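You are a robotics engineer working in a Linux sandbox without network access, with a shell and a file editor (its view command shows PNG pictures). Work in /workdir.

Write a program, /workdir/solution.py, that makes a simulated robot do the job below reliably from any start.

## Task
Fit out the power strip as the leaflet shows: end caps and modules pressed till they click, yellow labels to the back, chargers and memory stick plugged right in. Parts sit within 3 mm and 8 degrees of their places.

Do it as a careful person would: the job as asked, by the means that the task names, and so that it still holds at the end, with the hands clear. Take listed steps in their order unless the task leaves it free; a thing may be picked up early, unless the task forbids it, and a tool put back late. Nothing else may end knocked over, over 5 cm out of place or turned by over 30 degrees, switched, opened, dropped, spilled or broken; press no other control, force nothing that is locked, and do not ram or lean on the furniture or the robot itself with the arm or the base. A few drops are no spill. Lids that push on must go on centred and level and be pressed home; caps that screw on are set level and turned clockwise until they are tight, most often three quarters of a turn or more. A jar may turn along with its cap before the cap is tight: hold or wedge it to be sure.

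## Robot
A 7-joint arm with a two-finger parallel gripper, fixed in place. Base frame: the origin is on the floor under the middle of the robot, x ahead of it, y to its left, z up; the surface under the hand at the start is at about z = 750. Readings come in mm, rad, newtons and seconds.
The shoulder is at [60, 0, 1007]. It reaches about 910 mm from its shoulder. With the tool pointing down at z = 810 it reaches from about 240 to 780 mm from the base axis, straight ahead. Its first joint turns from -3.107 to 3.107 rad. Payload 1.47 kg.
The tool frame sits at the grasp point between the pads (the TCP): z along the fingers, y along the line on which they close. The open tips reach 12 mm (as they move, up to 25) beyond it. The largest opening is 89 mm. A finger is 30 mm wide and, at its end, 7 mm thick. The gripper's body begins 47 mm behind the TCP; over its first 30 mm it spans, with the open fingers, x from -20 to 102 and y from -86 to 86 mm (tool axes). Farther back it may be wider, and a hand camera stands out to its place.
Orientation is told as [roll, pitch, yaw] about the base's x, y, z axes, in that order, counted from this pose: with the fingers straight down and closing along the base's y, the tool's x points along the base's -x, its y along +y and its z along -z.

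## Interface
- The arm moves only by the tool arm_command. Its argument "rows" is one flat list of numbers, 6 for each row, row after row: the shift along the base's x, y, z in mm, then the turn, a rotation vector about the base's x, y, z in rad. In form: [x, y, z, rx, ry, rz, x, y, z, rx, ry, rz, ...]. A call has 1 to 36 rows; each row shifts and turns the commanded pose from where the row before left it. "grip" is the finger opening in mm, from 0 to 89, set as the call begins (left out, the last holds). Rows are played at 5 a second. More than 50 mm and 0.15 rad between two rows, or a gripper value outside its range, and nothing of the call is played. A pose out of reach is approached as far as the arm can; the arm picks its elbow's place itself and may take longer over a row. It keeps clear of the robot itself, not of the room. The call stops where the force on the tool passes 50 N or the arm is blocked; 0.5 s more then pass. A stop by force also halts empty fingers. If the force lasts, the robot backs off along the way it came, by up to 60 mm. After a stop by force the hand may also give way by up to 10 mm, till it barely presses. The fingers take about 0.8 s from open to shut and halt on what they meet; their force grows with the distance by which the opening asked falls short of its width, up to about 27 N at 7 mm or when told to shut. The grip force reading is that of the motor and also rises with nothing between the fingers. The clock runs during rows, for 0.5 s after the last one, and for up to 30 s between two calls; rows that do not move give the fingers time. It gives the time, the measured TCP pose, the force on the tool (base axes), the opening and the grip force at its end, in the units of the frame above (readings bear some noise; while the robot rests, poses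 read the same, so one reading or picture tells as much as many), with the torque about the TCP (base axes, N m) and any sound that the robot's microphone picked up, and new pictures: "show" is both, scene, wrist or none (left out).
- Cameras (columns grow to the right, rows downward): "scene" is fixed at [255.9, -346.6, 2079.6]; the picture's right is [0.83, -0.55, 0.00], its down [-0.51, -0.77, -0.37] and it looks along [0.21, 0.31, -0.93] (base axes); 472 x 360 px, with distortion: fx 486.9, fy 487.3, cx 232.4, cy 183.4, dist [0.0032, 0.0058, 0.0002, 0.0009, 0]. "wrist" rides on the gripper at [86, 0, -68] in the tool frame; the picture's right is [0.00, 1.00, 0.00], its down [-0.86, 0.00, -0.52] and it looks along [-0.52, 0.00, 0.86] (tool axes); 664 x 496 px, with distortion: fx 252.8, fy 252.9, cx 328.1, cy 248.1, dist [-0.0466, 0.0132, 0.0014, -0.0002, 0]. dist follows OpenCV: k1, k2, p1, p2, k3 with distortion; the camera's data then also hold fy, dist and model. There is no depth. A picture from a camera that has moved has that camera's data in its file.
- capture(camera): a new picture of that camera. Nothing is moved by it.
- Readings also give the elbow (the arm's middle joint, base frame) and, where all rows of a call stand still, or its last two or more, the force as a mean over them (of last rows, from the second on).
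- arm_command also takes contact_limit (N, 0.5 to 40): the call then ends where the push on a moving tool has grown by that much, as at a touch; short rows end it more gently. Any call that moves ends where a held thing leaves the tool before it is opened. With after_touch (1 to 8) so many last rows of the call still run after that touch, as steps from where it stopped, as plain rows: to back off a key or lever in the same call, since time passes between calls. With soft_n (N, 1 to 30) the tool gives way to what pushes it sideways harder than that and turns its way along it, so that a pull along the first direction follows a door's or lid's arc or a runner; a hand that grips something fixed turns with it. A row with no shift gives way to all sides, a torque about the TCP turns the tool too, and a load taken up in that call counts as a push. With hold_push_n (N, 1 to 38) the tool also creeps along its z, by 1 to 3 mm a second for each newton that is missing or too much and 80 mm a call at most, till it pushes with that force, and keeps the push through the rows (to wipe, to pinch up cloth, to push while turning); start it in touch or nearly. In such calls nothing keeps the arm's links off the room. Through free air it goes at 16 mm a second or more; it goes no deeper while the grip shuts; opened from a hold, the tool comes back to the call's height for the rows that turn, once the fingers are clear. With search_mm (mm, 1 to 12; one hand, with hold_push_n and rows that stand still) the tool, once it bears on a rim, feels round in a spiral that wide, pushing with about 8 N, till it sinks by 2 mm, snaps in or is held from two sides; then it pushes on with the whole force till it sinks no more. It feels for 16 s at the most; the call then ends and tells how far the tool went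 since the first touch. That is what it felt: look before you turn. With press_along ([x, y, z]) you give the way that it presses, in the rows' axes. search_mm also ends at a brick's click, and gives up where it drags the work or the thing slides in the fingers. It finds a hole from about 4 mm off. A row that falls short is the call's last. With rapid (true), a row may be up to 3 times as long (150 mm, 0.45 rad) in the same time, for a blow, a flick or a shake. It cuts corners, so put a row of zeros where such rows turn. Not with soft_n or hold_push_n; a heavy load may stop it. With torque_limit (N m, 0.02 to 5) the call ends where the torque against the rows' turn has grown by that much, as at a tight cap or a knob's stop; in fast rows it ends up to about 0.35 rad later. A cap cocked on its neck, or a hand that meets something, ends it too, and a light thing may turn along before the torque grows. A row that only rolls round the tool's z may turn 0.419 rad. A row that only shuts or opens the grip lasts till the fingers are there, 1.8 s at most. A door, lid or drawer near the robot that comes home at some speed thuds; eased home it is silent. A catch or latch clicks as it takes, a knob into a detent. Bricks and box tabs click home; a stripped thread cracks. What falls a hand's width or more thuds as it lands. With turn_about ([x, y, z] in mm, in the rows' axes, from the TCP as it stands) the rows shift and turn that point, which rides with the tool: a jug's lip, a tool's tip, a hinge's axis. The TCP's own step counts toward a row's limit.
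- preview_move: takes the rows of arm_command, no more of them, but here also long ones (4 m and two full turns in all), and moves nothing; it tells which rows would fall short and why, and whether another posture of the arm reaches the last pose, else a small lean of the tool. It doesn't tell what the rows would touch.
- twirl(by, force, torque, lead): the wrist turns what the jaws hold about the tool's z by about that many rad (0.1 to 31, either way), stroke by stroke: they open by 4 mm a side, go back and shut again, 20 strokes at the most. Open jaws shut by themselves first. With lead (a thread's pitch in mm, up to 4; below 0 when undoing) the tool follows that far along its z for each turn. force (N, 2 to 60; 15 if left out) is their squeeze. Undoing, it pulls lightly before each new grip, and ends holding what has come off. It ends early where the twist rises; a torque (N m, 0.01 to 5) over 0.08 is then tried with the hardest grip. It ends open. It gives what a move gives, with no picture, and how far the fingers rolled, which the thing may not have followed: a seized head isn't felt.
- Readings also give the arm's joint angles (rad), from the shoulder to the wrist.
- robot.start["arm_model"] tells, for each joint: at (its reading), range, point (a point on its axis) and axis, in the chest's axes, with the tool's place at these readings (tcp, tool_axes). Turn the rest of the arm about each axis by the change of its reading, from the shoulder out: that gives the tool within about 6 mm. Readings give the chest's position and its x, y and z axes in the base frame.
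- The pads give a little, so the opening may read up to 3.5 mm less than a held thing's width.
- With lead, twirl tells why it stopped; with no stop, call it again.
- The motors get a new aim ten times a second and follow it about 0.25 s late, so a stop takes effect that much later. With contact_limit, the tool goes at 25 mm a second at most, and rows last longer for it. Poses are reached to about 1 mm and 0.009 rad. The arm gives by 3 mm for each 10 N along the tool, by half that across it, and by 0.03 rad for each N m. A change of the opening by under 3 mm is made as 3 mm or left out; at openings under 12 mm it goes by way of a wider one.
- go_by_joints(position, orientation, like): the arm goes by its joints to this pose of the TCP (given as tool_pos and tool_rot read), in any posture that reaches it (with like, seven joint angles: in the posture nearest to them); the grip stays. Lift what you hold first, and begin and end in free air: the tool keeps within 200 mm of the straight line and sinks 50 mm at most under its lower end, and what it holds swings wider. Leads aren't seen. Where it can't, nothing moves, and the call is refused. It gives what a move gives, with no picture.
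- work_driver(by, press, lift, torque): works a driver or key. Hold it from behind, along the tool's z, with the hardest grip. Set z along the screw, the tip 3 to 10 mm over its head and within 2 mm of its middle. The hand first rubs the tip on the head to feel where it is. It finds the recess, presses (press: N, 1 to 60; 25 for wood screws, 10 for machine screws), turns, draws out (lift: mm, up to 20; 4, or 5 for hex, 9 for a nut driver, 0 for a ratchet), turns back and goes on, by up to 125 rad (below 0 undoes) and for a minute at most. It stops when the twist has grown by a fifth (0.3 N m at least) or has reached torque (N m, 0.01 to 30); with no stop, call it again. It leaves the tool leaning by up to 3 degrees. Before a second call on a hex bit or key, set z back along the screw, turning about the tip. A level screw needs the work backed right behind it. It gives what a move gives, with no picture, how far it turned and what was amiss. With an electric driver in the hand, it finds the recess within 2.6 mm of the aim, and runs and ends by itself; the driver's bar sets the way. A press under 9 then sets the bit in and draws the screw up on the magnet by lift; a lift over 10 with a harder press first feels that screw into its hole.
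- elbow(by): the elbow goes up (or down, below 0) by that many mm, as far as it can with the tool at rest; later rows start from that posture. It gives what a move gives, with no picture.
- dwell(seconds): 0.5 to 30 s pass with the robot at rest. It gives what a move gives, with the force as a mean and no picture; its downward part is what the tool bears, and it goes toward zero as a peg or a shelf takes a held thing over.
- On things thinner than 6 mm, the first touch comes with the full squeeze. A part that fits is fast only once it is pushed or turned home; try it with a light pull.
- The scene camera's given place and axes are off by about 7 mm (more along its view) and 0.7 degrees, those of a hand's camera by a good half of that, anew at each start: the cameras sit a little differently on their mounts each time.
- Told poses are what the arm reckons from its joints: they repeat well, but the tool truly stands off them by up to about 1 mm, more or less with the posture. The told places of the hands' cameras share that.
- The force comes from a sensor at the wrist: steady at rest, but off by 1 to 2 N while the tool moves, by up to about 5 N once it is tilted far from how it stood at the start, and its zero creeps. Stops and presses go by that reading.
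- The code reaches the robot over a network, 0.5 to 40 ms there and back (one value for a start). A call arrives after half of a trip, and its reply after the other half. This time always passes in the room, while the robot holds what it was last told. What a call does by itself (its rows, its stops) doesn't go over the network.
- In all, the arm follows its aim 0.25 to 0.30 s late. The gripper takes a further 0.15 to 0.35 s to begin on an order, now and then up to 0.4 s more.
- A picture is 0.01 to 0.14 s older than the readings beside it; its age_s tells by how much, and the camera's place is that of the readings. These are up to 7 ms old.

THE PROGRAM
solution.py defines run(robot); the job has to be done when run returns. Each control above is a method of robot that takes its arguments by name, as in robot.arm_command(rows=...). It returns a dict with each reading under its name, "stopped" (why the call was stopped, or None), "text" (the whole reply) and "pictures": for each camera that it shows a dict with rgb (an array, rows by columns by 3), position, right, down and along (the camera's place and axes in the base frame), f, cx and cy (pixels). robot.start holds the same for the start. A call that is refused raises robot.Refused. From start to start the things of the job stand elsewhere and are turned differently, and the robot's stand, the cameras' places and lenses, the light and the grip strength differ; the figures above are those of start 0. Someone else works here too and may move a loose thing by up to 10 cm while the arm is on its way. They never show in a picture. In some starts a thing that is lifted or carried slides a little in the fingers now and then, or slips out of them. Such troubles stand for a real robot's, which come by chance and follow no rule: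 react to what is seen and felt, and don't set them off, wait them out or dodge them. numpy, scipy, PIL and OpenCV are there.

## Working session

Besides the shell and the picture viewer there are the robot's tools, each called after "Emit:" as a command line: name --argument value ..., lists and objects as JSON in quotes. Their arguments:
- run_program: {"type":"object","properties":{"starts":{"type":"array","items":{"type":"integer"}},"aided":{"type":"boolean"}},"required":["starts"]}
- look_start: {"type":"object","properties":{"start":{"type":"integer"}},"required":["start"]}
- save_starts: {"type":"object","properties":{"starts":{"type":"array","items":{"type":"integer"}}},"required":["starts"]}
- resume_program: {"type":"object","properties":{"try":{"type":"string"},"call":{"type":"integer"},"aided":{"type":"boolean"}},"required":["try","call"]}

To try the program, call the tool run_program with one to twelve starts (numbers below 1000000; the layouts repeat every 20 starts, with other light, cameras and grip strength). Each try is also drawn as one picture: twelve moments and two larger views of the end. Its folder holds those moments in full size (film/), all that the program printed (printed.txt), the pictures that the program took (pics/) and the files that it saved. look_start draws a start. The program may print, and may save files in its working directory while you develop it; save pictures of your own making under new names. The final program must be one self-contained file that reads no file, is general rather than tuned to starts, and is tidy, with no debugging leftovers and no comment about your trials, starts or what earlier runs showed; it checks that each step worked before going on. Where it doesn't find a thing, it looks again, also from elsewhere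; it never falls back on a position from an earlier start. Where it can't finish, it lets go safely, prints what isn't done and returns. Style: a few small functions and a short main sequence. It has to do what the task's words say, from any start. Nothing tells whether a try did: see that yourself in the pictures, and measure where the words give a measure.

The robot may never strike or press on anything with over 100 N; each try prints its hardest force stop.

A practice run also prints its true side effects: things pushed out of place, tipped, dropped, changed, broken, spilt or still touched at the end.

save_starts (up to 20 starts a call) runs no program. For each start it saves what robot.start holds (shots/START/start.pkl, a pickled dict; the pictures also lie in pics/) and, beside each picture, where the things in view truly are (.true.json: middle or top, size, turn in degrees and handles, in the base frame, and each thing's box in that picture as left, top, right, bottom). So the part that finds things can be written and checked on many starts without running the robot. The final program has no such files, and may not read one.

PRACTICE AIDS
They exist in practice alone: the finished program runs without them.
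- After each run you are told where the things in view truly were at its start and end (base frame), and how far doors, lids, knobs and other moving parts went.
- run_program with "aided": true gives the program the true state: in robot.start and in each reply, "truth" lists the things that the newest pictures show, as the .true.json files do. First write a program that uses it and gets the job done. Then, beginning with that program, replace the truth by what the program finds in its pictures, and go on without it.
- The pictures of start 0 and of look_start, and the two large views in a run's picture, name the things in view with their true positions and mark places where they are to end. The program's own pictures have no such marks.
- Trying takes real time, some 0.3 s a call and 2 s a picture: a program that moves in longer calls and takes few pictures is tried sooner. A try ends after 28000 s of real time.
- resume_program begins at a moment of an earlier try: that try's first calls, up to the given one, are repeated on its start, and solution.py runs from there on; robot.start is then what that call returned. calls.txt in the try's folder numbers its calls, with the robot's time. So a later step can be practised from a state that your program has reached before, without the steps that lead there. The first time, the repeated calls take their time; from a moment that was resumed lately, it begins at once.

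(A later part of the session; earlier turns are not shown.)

View /workdir/v/sc0.png

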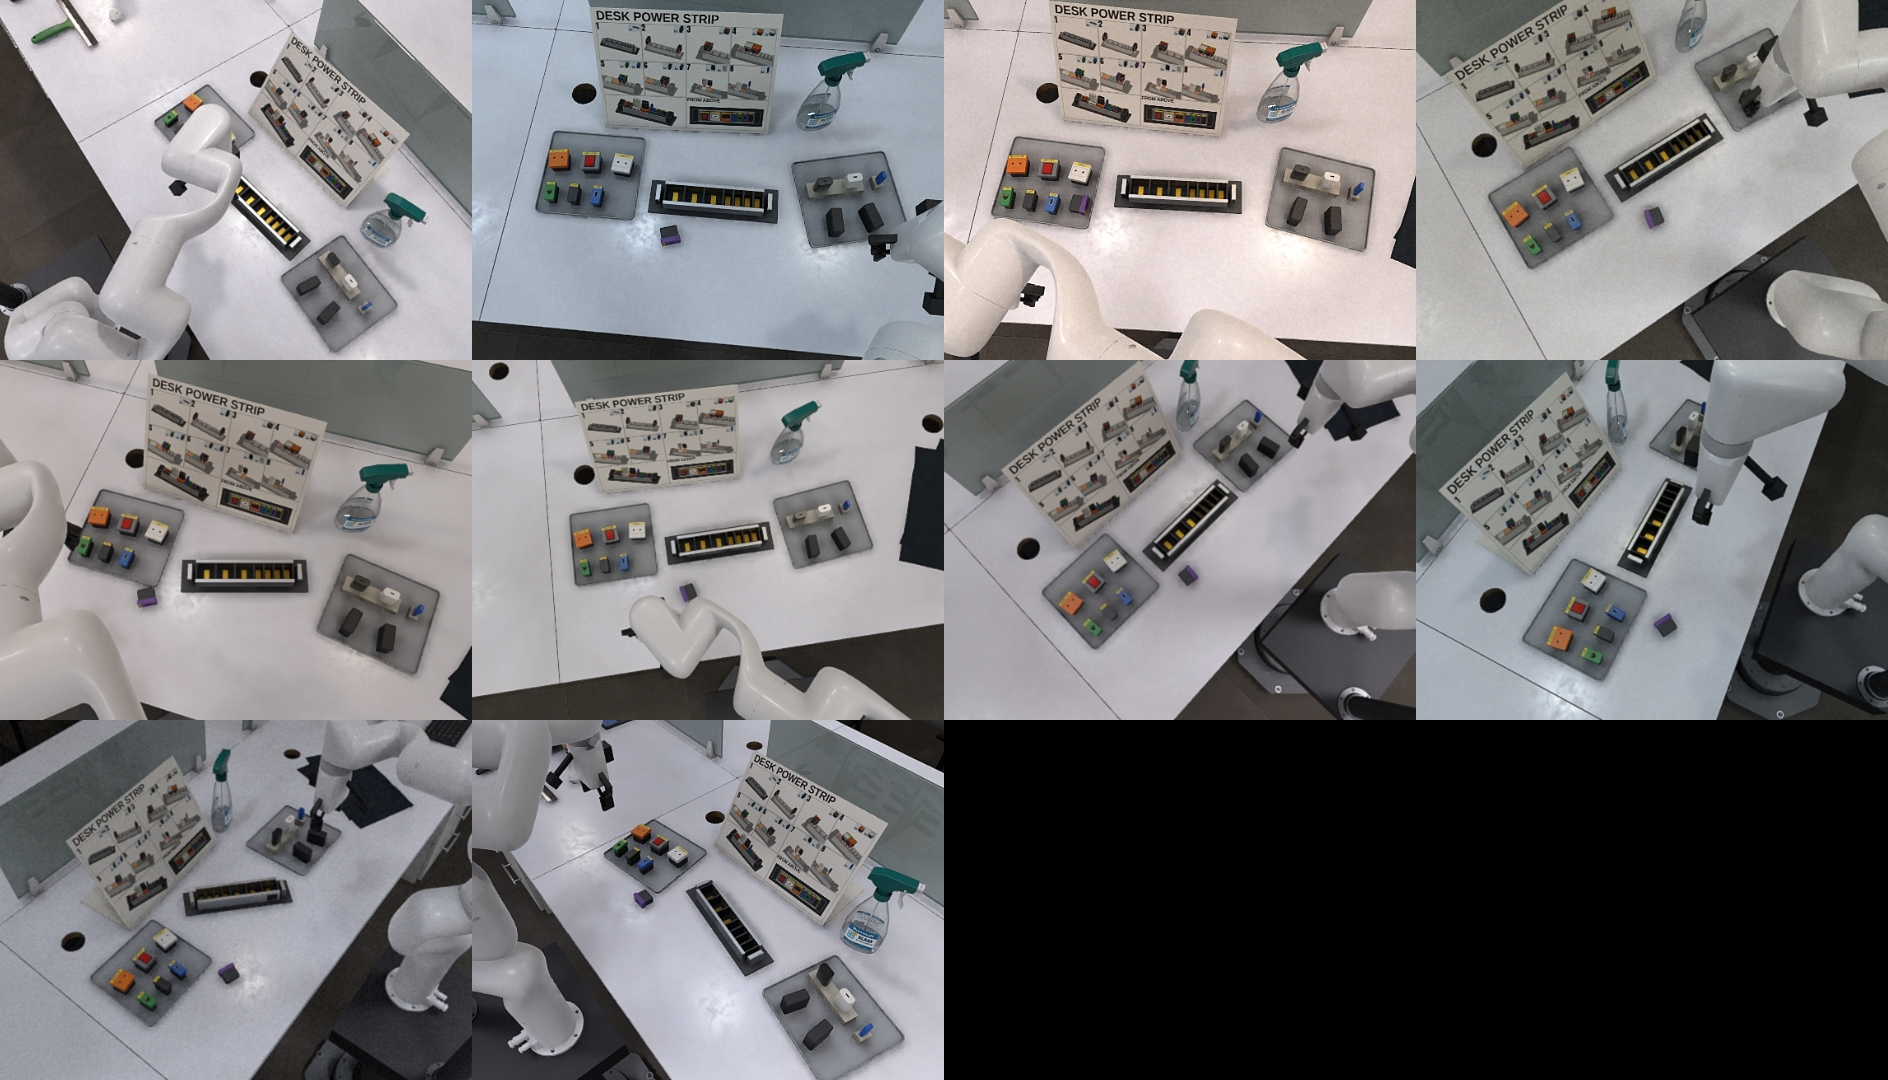

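View /workdir/v/sc1.png

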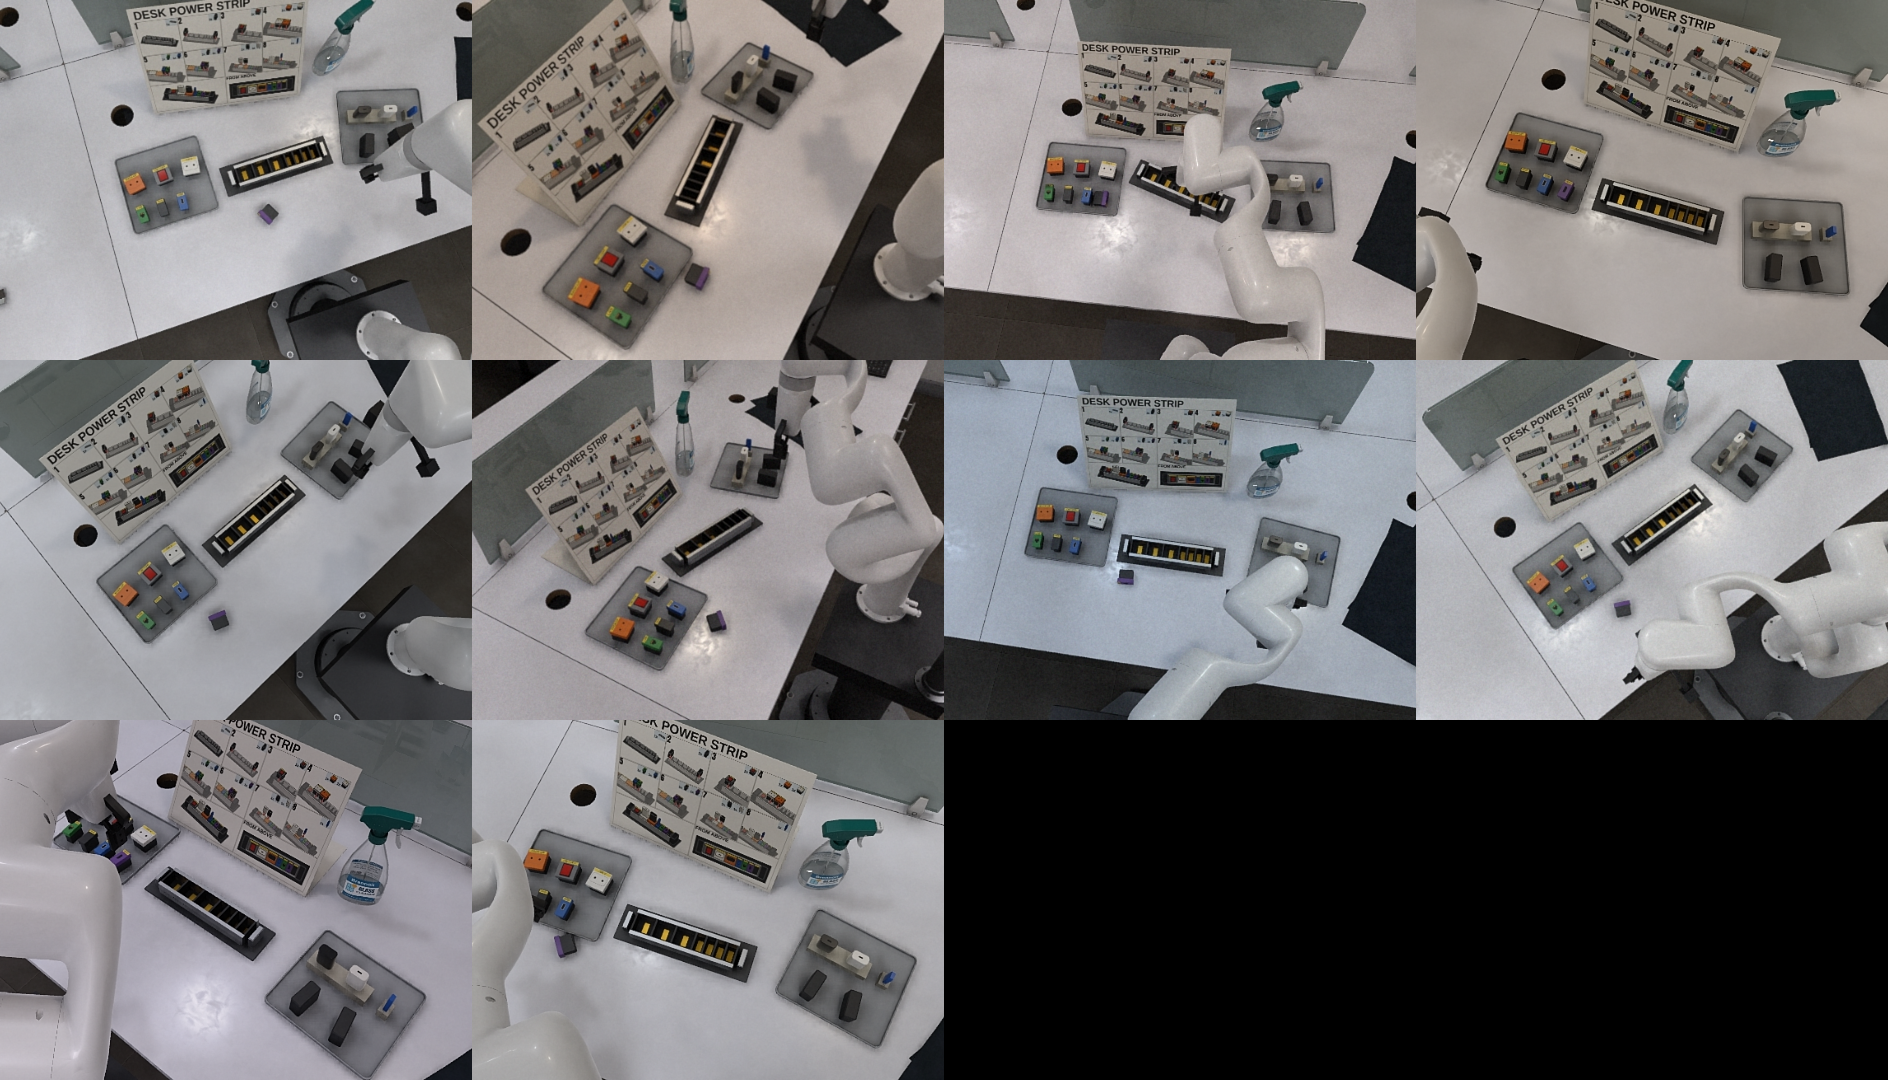

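```bash
cd /workdir; cat > base.py <<'E'
import numpy as np, cv2, pickle
from scipy.spatial.transform import Rotation as Rot
R0 = np.diag([-1.0, 1.0, -1.0])
def rpy(r=0,p=0,y=0): return Rot.from_euler('xyz',[r,p,y]).as_matrix()@R0
class Arm:
    def __init__(s,robot):
        s.robot=robot; s.note(robot.start); s.cp=s.p.copy(); s.cR=s.R.copy(); s.n=0
    def note(s,r):
        s.r=r; s.p=np.array(r['tool_pos'],float); s.R=rpy(*r['tool_rot']); return r
    def go(s,p,R=None,step=45,**kw):
        p=np.array(p,float); R=s.cR if R is None else R
        d=p-s.cp; w=Rot.from_matrix(R@s.cR.T).as_rotvec()
        n=max(1,int(np.ceil(max(np.linalg.norm(d)/step,np.linalg.norm(w)/0.14))))
        rows=list(np.r_[d,w]/n)*n+[0]*6
        r=s.note(s.robot.arm_command(rows=[float(x) for x in rows],**kw))
        s.cp,s.cR=p,R
        if r['stopped']: s.cp,s.cR=s.p.copy(),s.R.copy()
        print('go',p.round(1),'->',s.p,r['tool_rot'],r['stopped'],r['joint angles'])
        return r
    def snap(s,name):
        r=s.robot.capture(camera='wrist')
        pickle.dump(dict(r),open(name+'.pkl','wb'))
        return r
E
cat base.py > solution.py; cat >> solution.py <<'E'
CAM=np.array([86,0,-68.])
def run(robot):
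    a=Arm(robot)
    def view(cam,pitch,yaw,name):
        R=rpy(0,pitch,yaw)
        a.go(np.array(cam)-R@CAM,R); a.snap(name)
    print(robot.start.keys())
    view([480,50,1100],-0.5,0,'leaf')
    for i,(y,z,x) in enumerate([(160,1080,680),(50,1080,680),(-60,1080,680),(-60,1000,640),(50,1000,640),(160,1000,640)]):
        view([x-40,y,z],-0.75,0,f'leaf{i}')
    view([480,10,1100],0,0,'a')
    view([520,10,1000],0,0,'b')
    view([540,10,950],0.3,0,'c')
    view([530,315,980],0,0,'d')
    view([500,-315,980],0,0,'e')
    print(a.r['text'])
E
```

```text
(no output)
```

Emit:
run_program --starts '[13]' --aided true

```text
start 13: the program ran to its end; ended at 23 s after 24 calls; force stops 0; side effects: none; picture: runs/003_start13/film.png
truly, at the start (base frame, mm): power strip middle [570.0, 10.0, 771.0], turned -90.0 degrees; end cap middle [508.0, -278.0, 776.0], turned -85.0 degrees; end cap middle [526.0, -361.0, 776.0], turned -68.0 degrees; switch module middle [635.0, 315.0, 773.0], turned -86.0 degrees; white socket module middle [635.0, 237.0, 773.0], turned -96.0 degrees; orange socket module middle [635.0, 393.0, 773.0], turned -81.0 degrees; usb module middle [550.0, 285.0, 773.0], turned -93.0 degrees; network module middle [550.0, 395.0, 773.0], turned -85.0 degrees; video module middle [550.0, 232.0, 773.0], turned -98.0 degrees; blank module middle [550.0, 340.0, 773.0], turned -88.0 degrees; white charger middle [605.0, -313.0, 791.0], turned -78.0 degrees; black charger middle [589.0, -245.0, 791.0], turned -78.0 degrees; memory stick middle [620.0, -383.0, 791.0], turned -78.0 degrees; parts tray middle [615.0, 315.0, 755.0], turned -90.0 degrees
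truly, at the end (base frame, mm): power strip middle [570.0, 10.0, 771.0], turned -90.0 degrees; end cap middle [508.0, -278.0, 776.0], turned -85.0 degrees; end cap middle [526.0, -361.0, 776.0], turned -68.0 degrees; switch module middle [635.0, 315.0, 773.0], turned -86.0 degrees; white socket module middle [635.0, 237.0, 773.0], turned -96.0 degrees; orange socket module middle [635.0, 393.0, 773.0], turned -81.0 degrees; usb module middle [550.0, 285.0, 773.0], turned -93.0 degrees; network module middle [550.0, 395.0, 773.0], turned -85.0 degrees; video module middle [550.0, 232.0, 773.0], turned -98.0 degrees; blank module middle [550.0, 340.0, 773.0], turned -88.0 degrees; white charger middle [605.0, -313.0, 791.0], turned -78.0 degrees; black charger middle [589.0, -245.0, 791.0], turned -78.0 degrees; memory stick middle [620.0, -383.0, 791.0], turned -78.0 degrees; parts tray middle [580.0, -319.0, 763.0], turned -78.0 degrees; spray trigger middle [826.0, -265.0, 960.0], turned to -0.0 degrees (shut 0.0, open 19.0); spray head middle [816.0, -236.0, 884.0], turned -71.0 degrees
truly, parts that move: spray trigger turns from 0 (shut) to 19 (open) degrees: -0 at the start, -0 to -0 on the way, -0 at the end; spray nozzle turns from 0 (shut) to 90 (open) degrees: 0 at the start, 0 to 0 on the way, 0 at the end
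dict_keys(['stopped', 'text', 'time_s', 'tool_pos', 'tool_rot', 'wrist_force', 'moment', 'opening', 'grip_force', 'joint angles', 'elbow', 'chest position', 'chest axes', 'truth', 'pictures', 'arm_model'])
go [ 588.1   50.  1081.6] -> [ 588.1   49.6 1080.7] [-0.002, -0.499, -0.002] None [0.588, -0.204, -0.443, 2.098, -0.225, 0.744, -2.882]
go [ 749.3  160.  1088.9] -> [ 748.9  159.8 1087.8] [0.002, -0.747, -0.003] None [0.59, 0.332, -0.387, 1.623, -0.126, 0.487, -2.782]
go [ 749.3   50.  1088.9] -> [ 748.6   49.6 1088.3] [0.004, -0.749, -0.003] None [0.363, 0.255, -0.311, 1.726, 0.038, 0.426, -3.077]
go [ 749.3  -60.  1088.9] -> [ 748.8  -60.3 1088.7] [0.0, -0.748, -0.002] None [-0.745, 0.319, 0.724, 1.712, -0.284, 0.449, -3.06]
go [ 709.3  -60.  1008.9] -> [ 708.8  -59.9 1008.4] [0.0, -0.748, 0.0] None [-0.984, 0.325, 0.902, 1.997, -0.543, 0.22, -2.861]
go [ 709.3   50.  1008.9] -> [ 709.3   50.  1008.8] [0.0, -0.748, -0.002] None [-0.642, 0.272, 0.73, 1.976, -0.74, 0.267, -2.492]
go [ 709.3  160.  1008.9] -> [ 709.3  160.2 1007.9] [0.0, -0.748, -0.002] None [-0.344, 0.326, 0.649, 1.861, -0.944, 0.415, -2.169]
go [ 566.   10. 1032.] -> [ 565.3    9.7 1032. ] [0.0, -0.003, 0.001] None [-0.782, 0.129, 0.855, 1.751, -0.101, 1.304, -3.049]
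go [606.  10. 932.] -> [605.4   9.8 931.7] [-0.002, 0.004, 0.002] None [-0.693, 0.393, 0.824, 1.775, -0.318, 1.115, -2.908]
go [602.1  10.  859.6] -> [602.2   9.6 859.2] [0.004, 0.3, 0.0] None [-0.501, 0.712, 0.709, 1.487, -0.4, 1.412, -2.868]
go [616. 315. 912.] -> [615.2 315.5 912. ] [0.002, -0.002, 0.0] None [0.038, 0.756, 0.735, 1.297, -0.501, 1.272, -2.361]
go [ 586. -315.  912.] -> [ 586.7 -313.3  912.5] [0.002, -0.002, -0.002] None [-1.312, 1.494, 1.897, 1.379, -1.555, 1.904, -3.058]
time_s: 23.1
tool_pos: [586.7, -313.3, 912.5]
tool_rot: [0.002, -0.002, -0.002]
wrist_force: [0.1, 0.0, 0.0]
moment: [0.0, 0.0, -0.01]
opening: 88.8
grip_force: 0.1
joint angles: [-1.312, 1.494, 1.897, 1.379, -1.555, 1.904, -3.058]
elbow: [182.1, -269.1, 1046.2]
joints allow a turn about the tool's z of: [6.109, 0.0]
chest position: [-0.0, 0.1, 1006.9]
chest axes: [[1.0, 0.0, 0.0], [0.0, 1.0, 0.0], [0.0, 0.0, 1.0]]
```

```bash
cd /workdir; ls -R runs/003_start13 | head -80; cat runs/003_start13/calls.txt | cut -c1-200 | head
```

```text
runs/003_start13:
a.pkl
b.pkl
c.pkl
calls.txt
d.pkl
e.pkl
film
film.png
leaf.pkl
leaf0.pkl
leaf1.pkl
leaf2.pkl
leaf3.pkl
leaf4.pkl
leaf5.pkl
pics
printed.txt
solution.py

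runs/003_start13/film:
00_0s.png
01_0s.png
02_6s.png
03_6s.png
04_6s.png
05_11s.png
06_11s.png
07_18s.png
08_18s.png
09_18s.png
10_23s.png
11_23s.png

runs/003_start13/pics:
000_scene.json
000_scene.png
000_wrist.json
000_wrist.png
002_wrist.json
002_wrist.png
004_wrist.json
004_wrist.png
007_wrist.json
007_wrist.png
009_wrist.json
009_wrist.png
011_wrist.json
011_wrist.png
013_wrist.json
013_wrist.png
016_wrist.json
016_wrist.png
018_wrist.json
018_wrist.png
020_wrist.json
020_wrist.png
022_wrist.json
022_wrist.png
025_wrist.json
025_wrist.png
027_wrist.json
027_wrist.png
1 2.6 s arm_command
2 2.6 s capture
3 4.4 s arm_command
4 4.4 s capture
5 5.8 s arm_command
6 5.8 s capture
7 7.3 s arm_command
8 7.3 s capture
9 8.5 s arm_command
10 8.5 s capture
```

```bash
cd /workdir; python3 -c "
import pickle,cv2,numpy as np
for n in 'leaf leaf0 leaf1 leaf2 leaf3 leaf4 leaf5 a b c d e'.split():
    d=pickle.load(open(f'runs/003_start13/{n}.pkl','rb'))
    im=d['pictures']['wrist']['rgb'][::-1,::-1,::-1]
    cv2.imwrite(f'v/{n}.png',cv2.resize(im,None,fx=2,fy=2,interpolation=cv2.INTER_CUBIC))
"
```

```text
(no output)
```

View /workdir/v/leaf1.png

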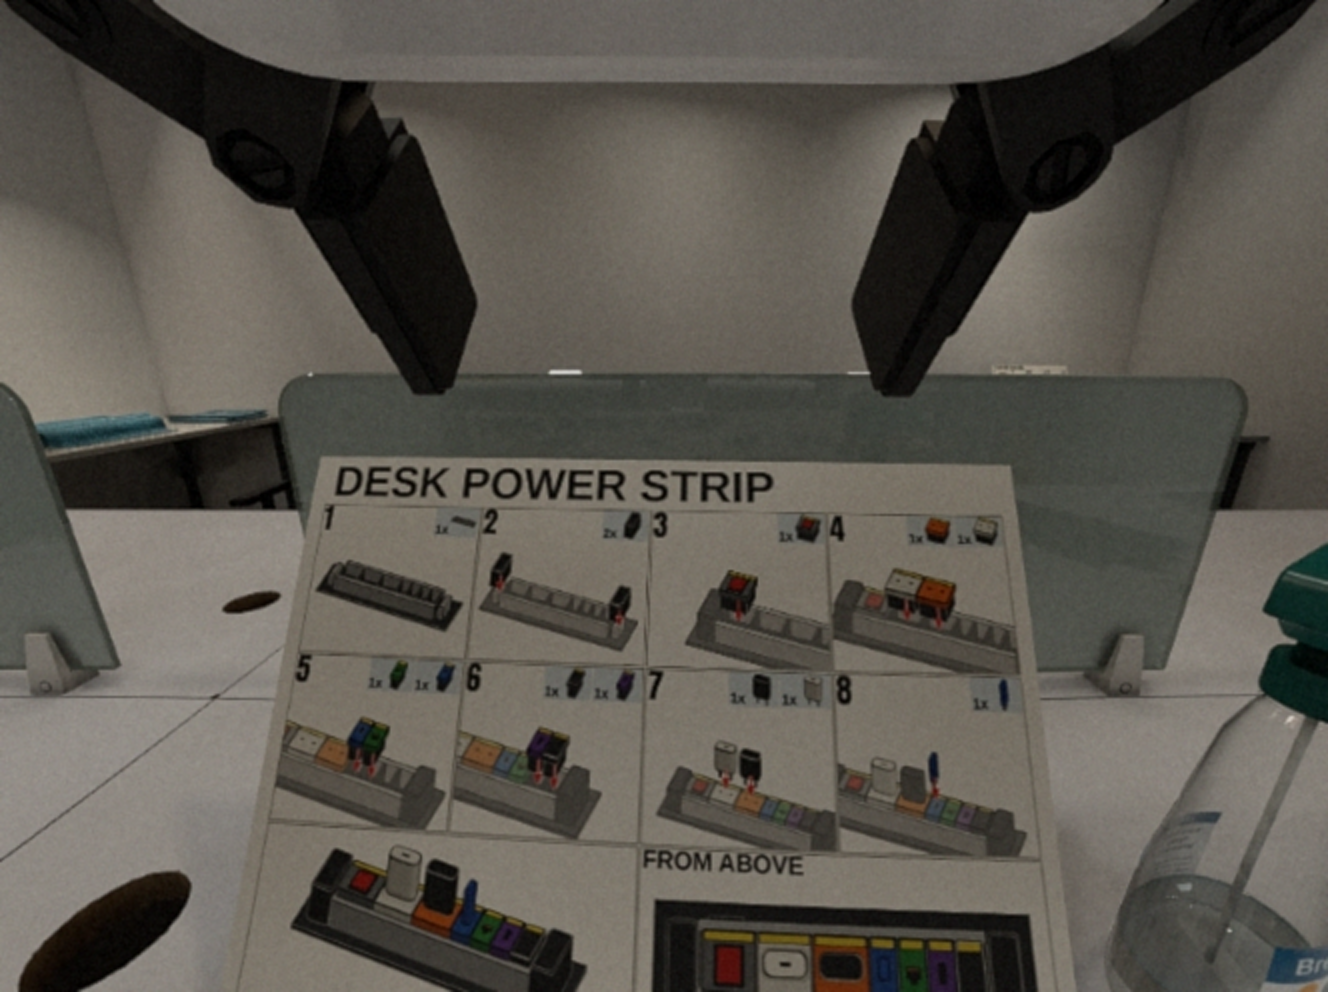

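View /workdir/v/leaf4.png

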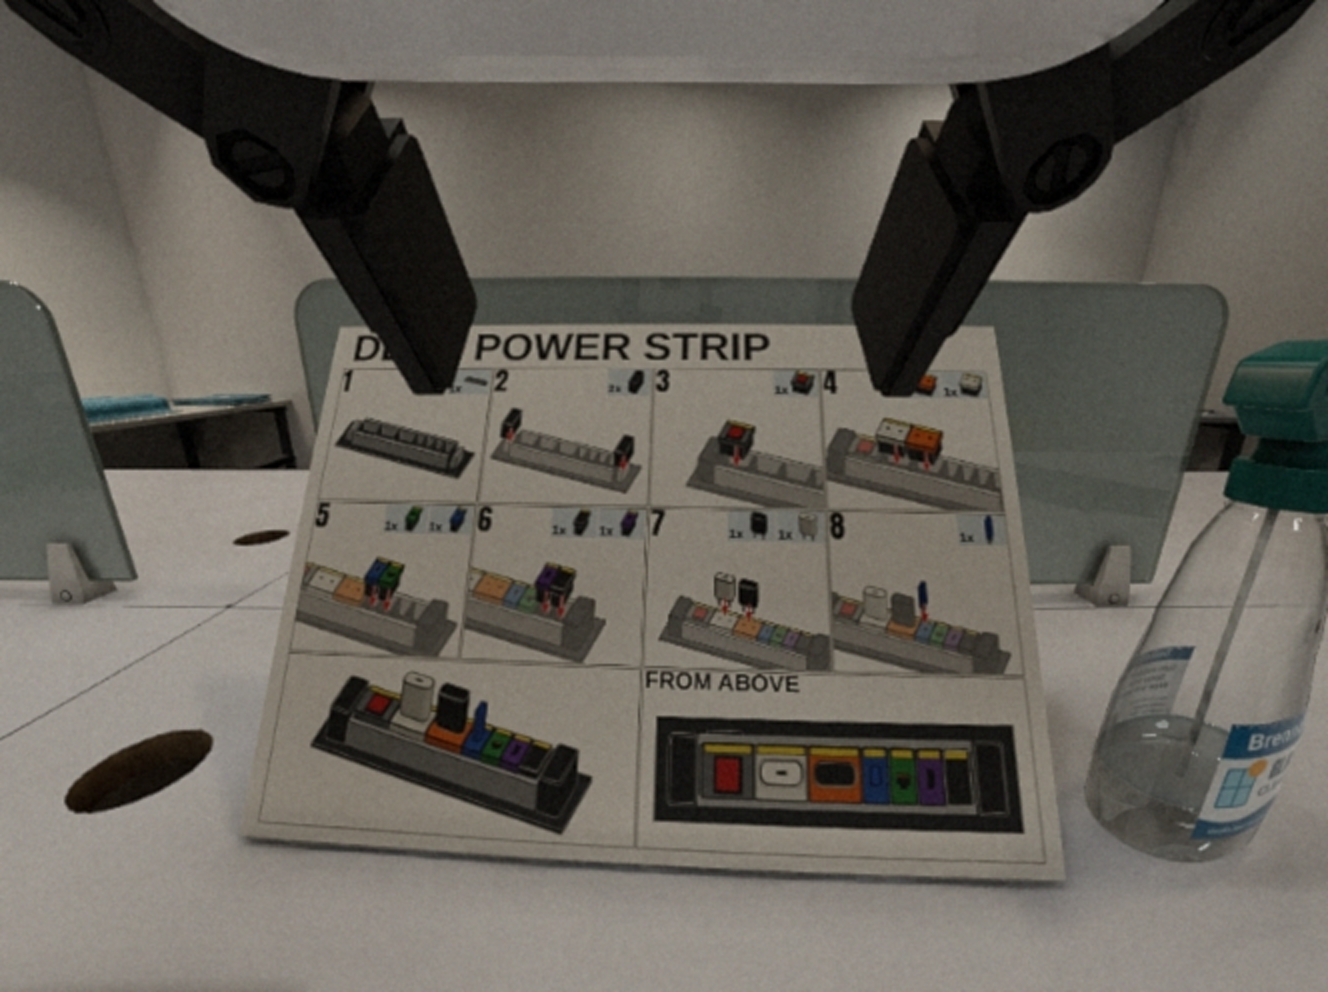

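View /workdir/v/c.png

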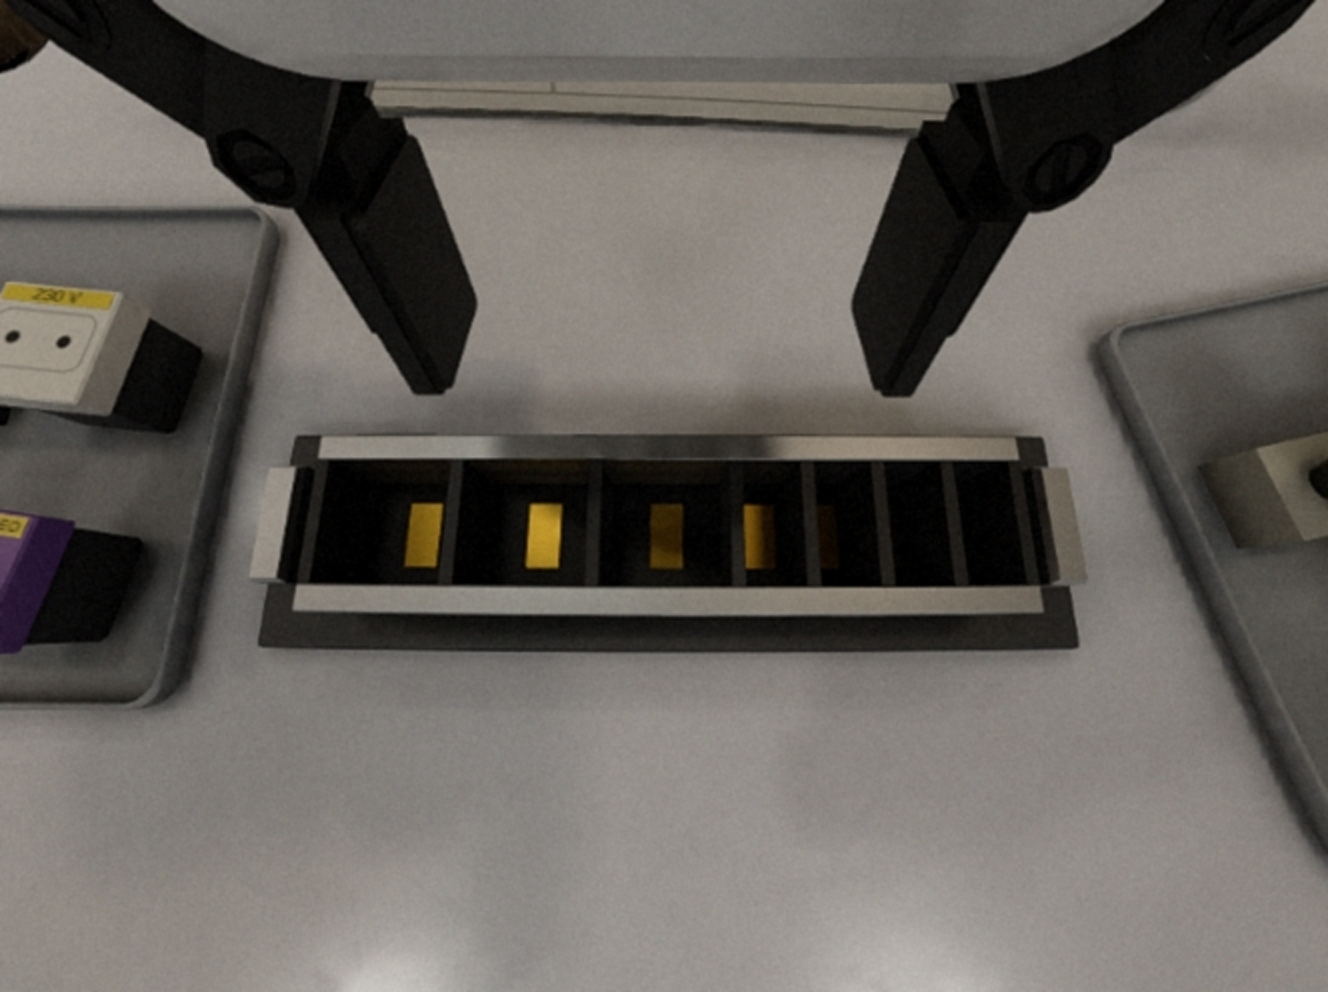

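View /workdir/v/d.png

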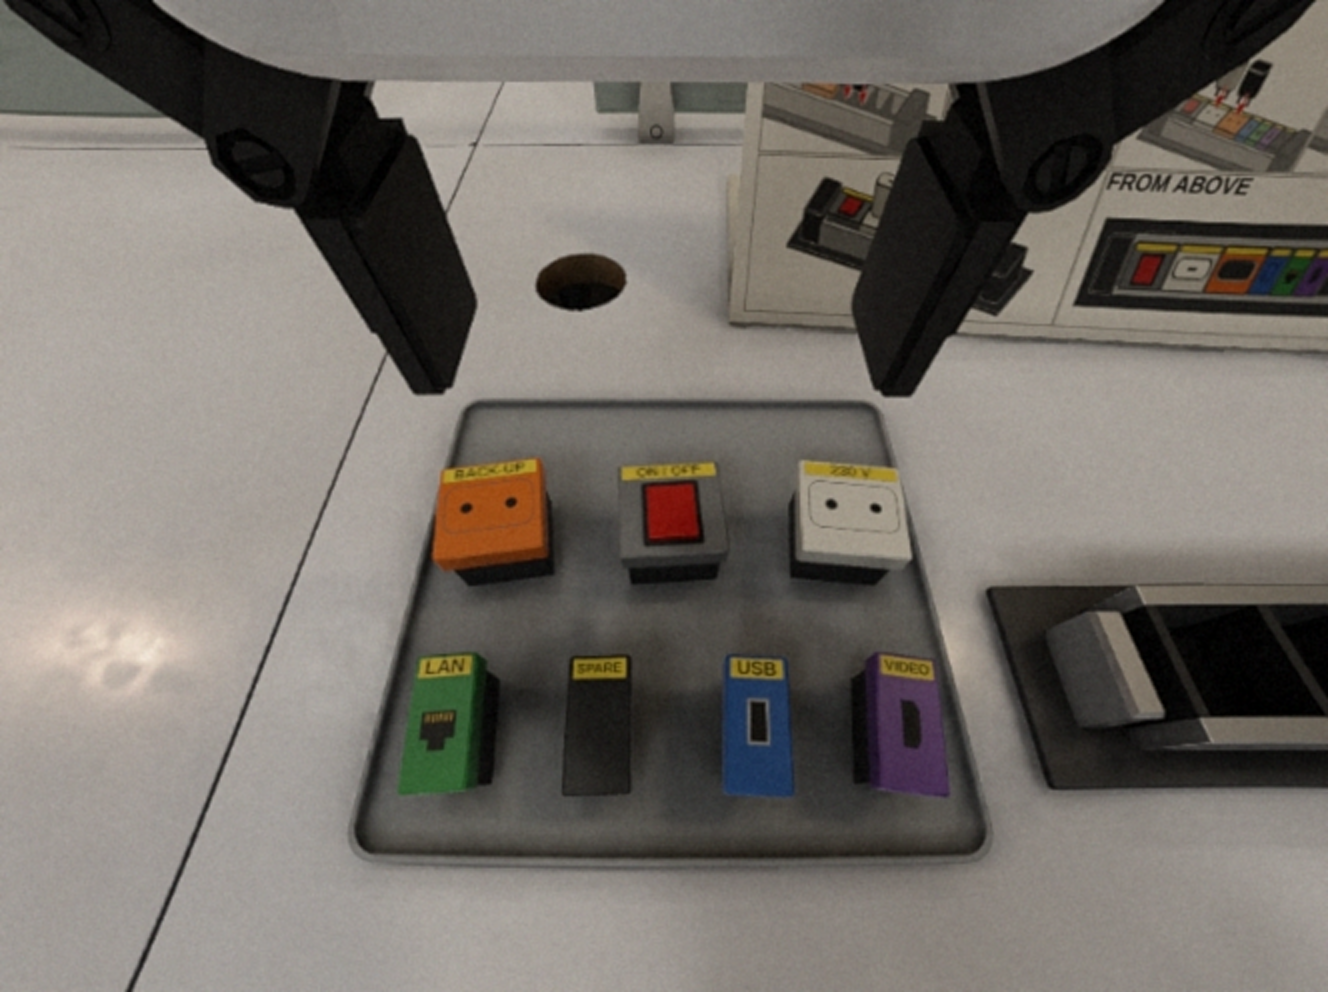

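View /workdir/v/e.png

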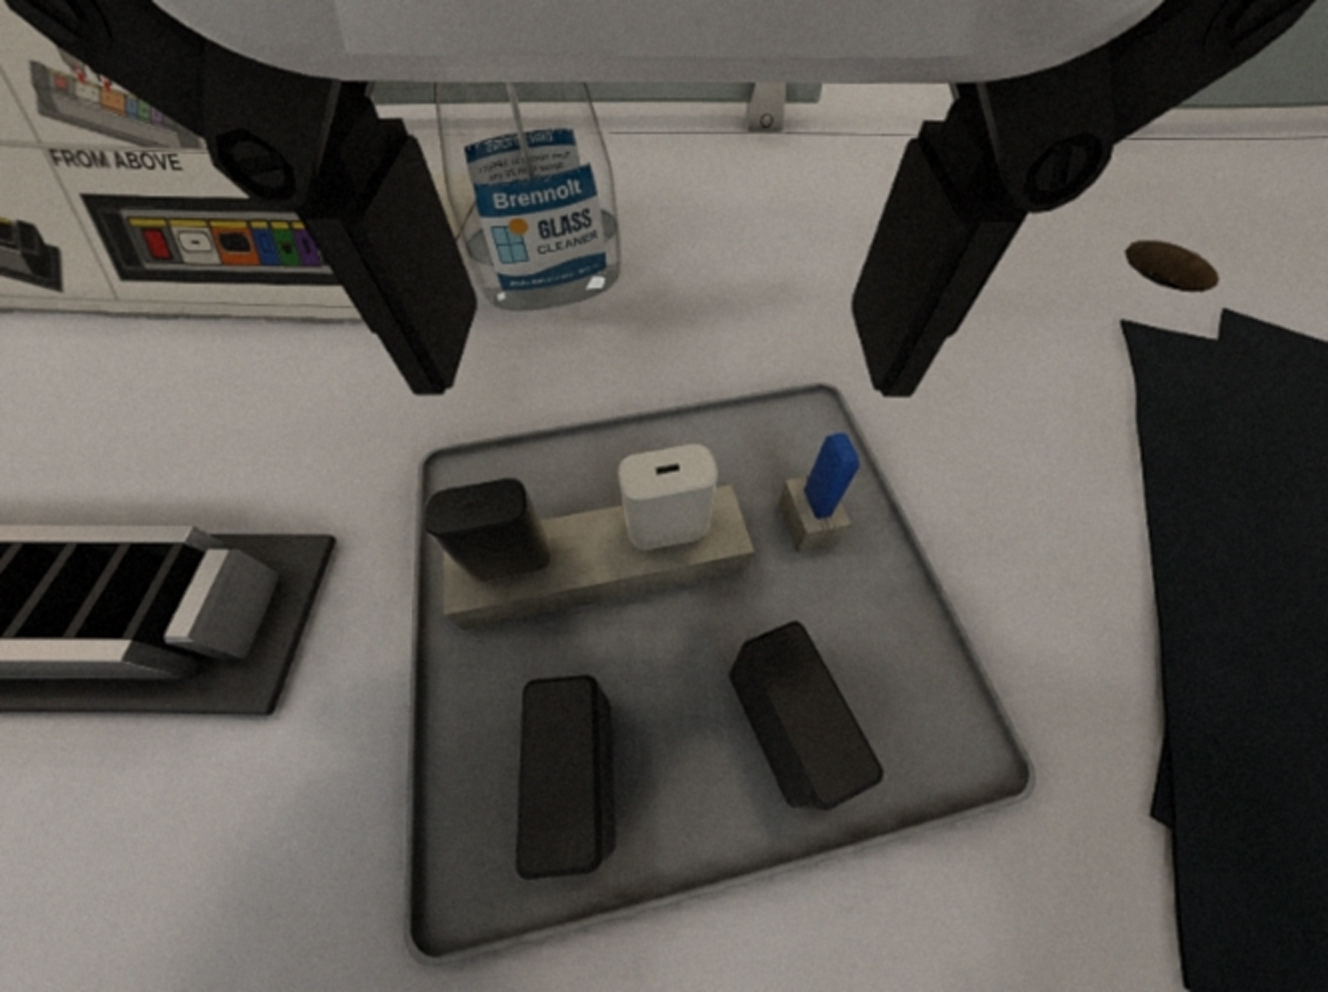

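View /workdir/runs/003_start13/film.png

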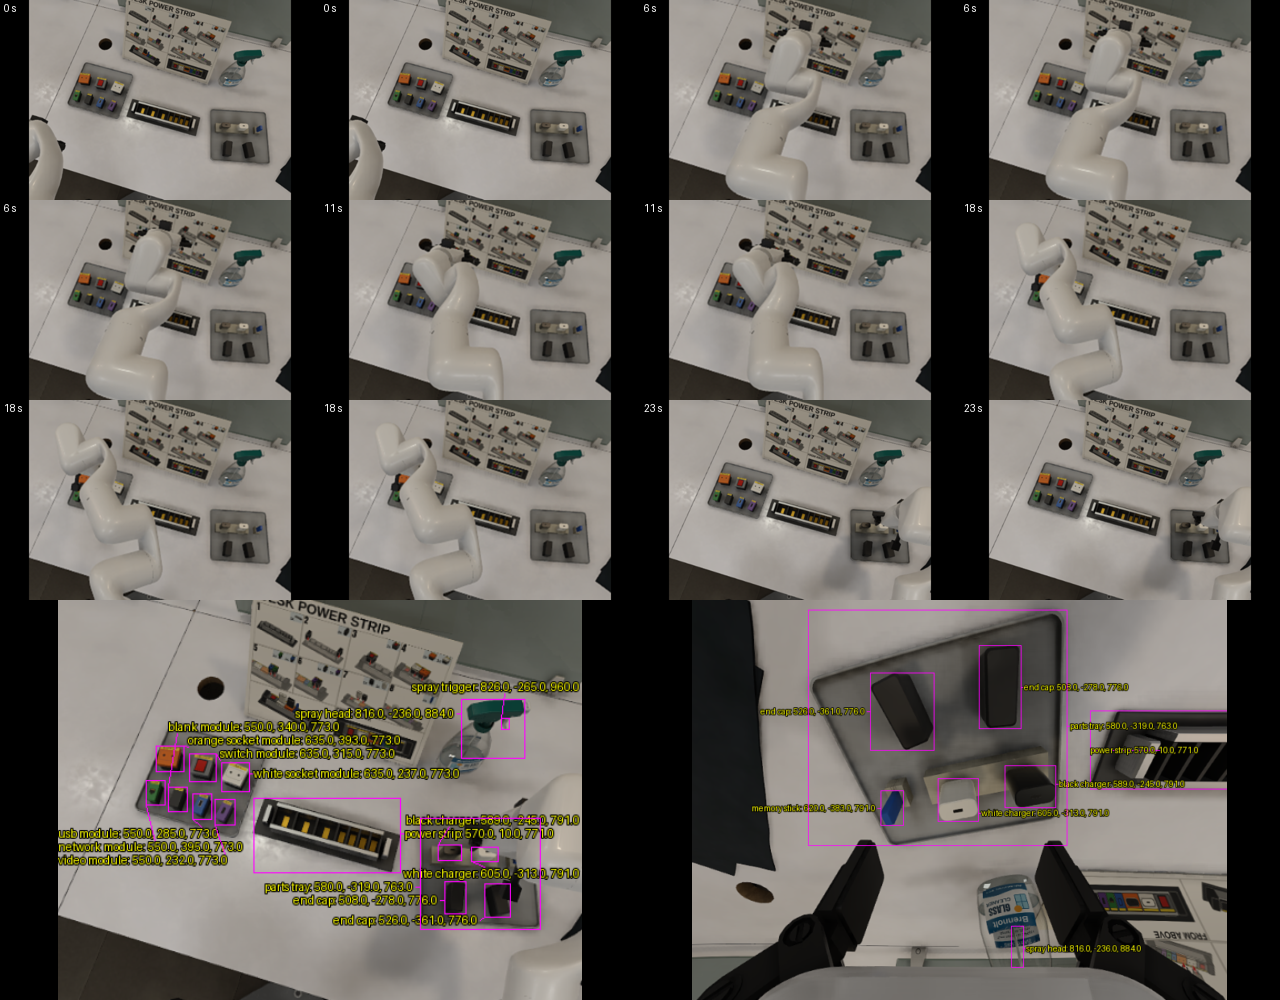

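```bash
cd /workdir; python3 -c "
import pickle,cv2,numpy as np
d=pickle.load(open(f'runs/003_start13/c.pkl','rb'))
print(d.keys()); print(d['truth']); print(d['text'])
"
```

```text
dict_keys(['stopped', 'text', 'taken', 'truth', 'pictures'])
[{'name': 'power strip', 'centre': [570.0, 10.0, 771.0], 'size': [310.0, 85.0, 42.0], 'yaw': -90.0, 'tilt': 0, 'foot_top_z': [750.0, 792.0]}, {'name': 'end cap', 'centre': [508.0, -278.0, 776.0], 'size': [26.0, 58.0, 45.0], 'yaw': -85.0, 'tilt': 0, 'foot_top_z': [754.0, 799.0]}, {'name': 'end cap', 'centre': [526.0, -361.0, 776.0], 'size': [26.0, 58.0, 45.0], 'yaw': -68.0, 'tilt': 0, 'foot_top_z': [754.0, 799.0]}, {'name': 'switch module', 'centre': [635.0, 315.0, 773.0], 'size': [45.0, 45.0, 39.0], 'yaw': -86.0, 'tilt': 0, 'foot_top_z': [754.0, 793.0]}, {'name': 'white socket module', 'centre': [635.0, 237.0, 773.0], 'size': [45.0, 45.0, 39.0], 'yaw': -96.0, 'tilt': 0, 'foot_top_z': [754.0, 793.0]}, {'name': 'orange socket module', 'centre': [635.0, 393.0, 773.0], 'size': [45.0, 45.0, 39.0], 'yaw': -81.0, 'tilt': 0, 'foot_top_z': [754.0, 793.0]}, {'name': 'usb module', 'centre': [550.0, 285.0, 773.0], 'size': [22.0, 45.0, 39.0], 'yaw': -93.0, 'tilt': 0, 'foot_top_z': [754.0, 793.0]}, {'name': 'network module', 'centre': [550.0, 395.0, 773.0], 'size': [22.0, 45.0, 39.0], 'yaw': -85.0, 'tilt': 0, 'foot_top_z': [754.0, 793.0]}, {'name': 'video module', 'centre': [550.0, 232.0, 773.0], 'size': [22.0, 45.0, 39.0], 'yaw': -98.0, 'tilt': 0, 'foot_top_z': [754.0, 793.0]}, {'name': 'blank module', 'centre': [550.0, 340.0, 773.0], 'size': [22.0, 45.0, 39.0], 'yaw': -88.0, 'tilt': 0, 'foot_top_z': [754.0, 793.0]}, {'name': 'white charger', 'centre': [605.0, -313.0, 791.0], 'size': [36.0, 20.0, 69.0], 'yaw': -78.0, 'tilt': 0, 'foot_top_z': [757.0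, 826.0]}, {'name': 'black charger', 'centre': [589.0, -245.0, 791.0], 'size': [36.0, 20.0, 69.0], 'yaw': -78.0, 'tilt': 0, 'foot_top_z': [757.0, 826.0]}, {'name': 'memory stick', 'centre': [620.0, -383.0, 791.0], 'size': [9.0, 18.0, 55.0], 'yaw': -78.0, 'tilt': 0, 'foot_top_z': [764.0, 819.0]}, {'name': 'leaflet', 'centre': [881.0, 62.0, 883.0], 'size': [420.0, 193.0, 265.0], 'yaw': -93.0, 'tilt': 0, 'foot_top_z': [750.0, 1015.0]}, {'name': 'parts tray', 'centre': [615.0, 315.0, 755.0], 'size': [240.0, 220.0, 11.0], 'yaw': -90.0, 'tilt': 0, 'foot_top_z': [750.0, 761.0]}, {'name': 'spray bottle', 'centre': [814.0, -231.0, 850.0], 'size': [101.0, 60.0, 200.0], 'yaw': -71.0, 'tilt': 0, 'foot_top_z': [750.0, 950.0]}]
taken
```

```bash
cd /workdir; cat > base.py <<'E'
import numpy as np, cv2, pickle
from scipy.spatial.transform import Rotation as Rot
np.set_printoptions(suppress=True,precision=2,linewidth=160)
R0 = np.diag([-1.0, 1.0, -1.0])
CAM=np.array([86,0,-68.])
def rpy(r=0,p=0,y=0): return Rot.from_euler('xyz',[r,p,y]).as_matrix()@R0
class Arm:
    def __init__(s,robot):
        s.robot=robot; s.note(robot.start); s.n=0; s.yaw=robot.start['tool_rot'][2]%(2*np.pi)
    def note(s,r):
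        s.r=r; s.p=np.array(r['tool_pos'],float); s.R=rpy(*r['tool_rot']); return r
    def home(s):
        r=s.note(s.robot.go_by_joints(position=[430,0,1030],orientation=[0,0,np.pi],like=[0,0,0,2,0,1.2,0])); s.yaw=np.pi
        print(r['text'])
    def cmd(s,rows,**kw):
        return s.note(s.robot.arm_command(rows=[float(x) for x in np.ravel(rows)],**kw))
    def go(s,p,yaw=None,pitch=0,step=45,v=True,**kw):
        yaw=s.yaw if yaw is None else yaw
        p=np.array(p,float); R=rpy(0,pitch,yaw)
        dy=yaw-s.yaw
        w=Rot.from_matrix(Rot.from_rotvec([0,0,-dy]).as_matrix()@R@s.R.T).as_rotvec()
        d=p-s.p
        n=max(1,int(np.ceil(max(np.linalg.norm(d)/step,np.hypot(dy,np.linalg.norm(w))/0.14))))
        Rs=[Rot.from_rotvec([0,0,dy*i/n])*Rot.from_rotvec(w*i/n) for i in range(n+1)]
        rows=[np.r_[d/n,(Rs[i+1]*Rs[i].inv()).as_rotvec()] for i in range(n)]+[np.zeros(6)]
        r=s.cmd(rows,**kw); s.yaw=yaw
        if v: print('go',p.round(1),round(yaw,3),'err',s.p-p,r['tool_rot'],r['stopped'],r['joint angles'])
        return r
    def snap(s,name):
        r=dict(s.robot.capture(camera='wrist')); r['last']={k:v for k,v in s.r.items() if k not in('pictures','truth')}
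        pickle.dump(r,open(name+'.pkl','wb'))
        return r
    def view(s,cam,yaw,pitch,name):
        s.go(np.array(cam)-rpy(0,pitch,yaw)@CAM,yaw,pitch); return s.snap(name)
E
cat base.py > solution.py; cat >> solution.py <<'E'
def run(robot):
    a=Arm(robot); a.home(); P=np.pi
    a.snap('h')
    a.view([570,10,1000],P,0.3,'s0')
    a.view([570,10,950],P/2,0.5,'s1')
    a.view([570,10,950],P,0.5,'s2')
    a.view([570,10,950],P*1.5,0.5,'s3')
    a.view([570,110,925],P*1.5,0.5,'s4')
    a.view([570,-90,925],P*1.5,0.5,'s5')
    a.view([570,200,900],P*1.5,0,'s6')
    a.view([680,110,900],P,0,'s7')
    a.view([680,-90,900],P,0,'s8')
    a.view([570,-180,940],P/2,0,'s9')
    for i in range(4): a.go(a.p*0+[570,-90,870])
    for d in [0.3,0.3,0.3,-0.3,-0.3,-0.3,1,-1]:
        p=a.p.copy(); a.cmd([[d,0,0,0,0,0],[0]*6]); print(d,a.p-p,a.r['tool_rot'])
    a.go([430,0,1000])
    # side views, right tray
    a.go([430,-250,950],P*1.5,0)
    a.view([508,-278,930],P*1.5,0.5,'e0')
    a.view([605,-313,960],P*1.5,0.5,'e1')
    a.go([430,-250,950],P*1.5,0)
    a.view([450,-100,850],P*1.5,-0.45,'e2')
    a.view([420,-200,850],P*1.7,-0.45,'e3')
    a.go([430,-250,950],P*1.5,0)
    a.go([430,50,950],P*.5,0)
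    a.view([440,80,830],P*.4,-0.6,'m0')
    a.view([380,230,830],P*.27,-0.6,'m1')
    a.go([430,250,950],P*.5,0)
    a.view([550,260,925],P*.5,0.5,'m2')
    a.view([635,315,925],P*.5,0.5,'m3')
    a.go([430,250,950],P*.5,0)
E
```

```text
(no output)
```

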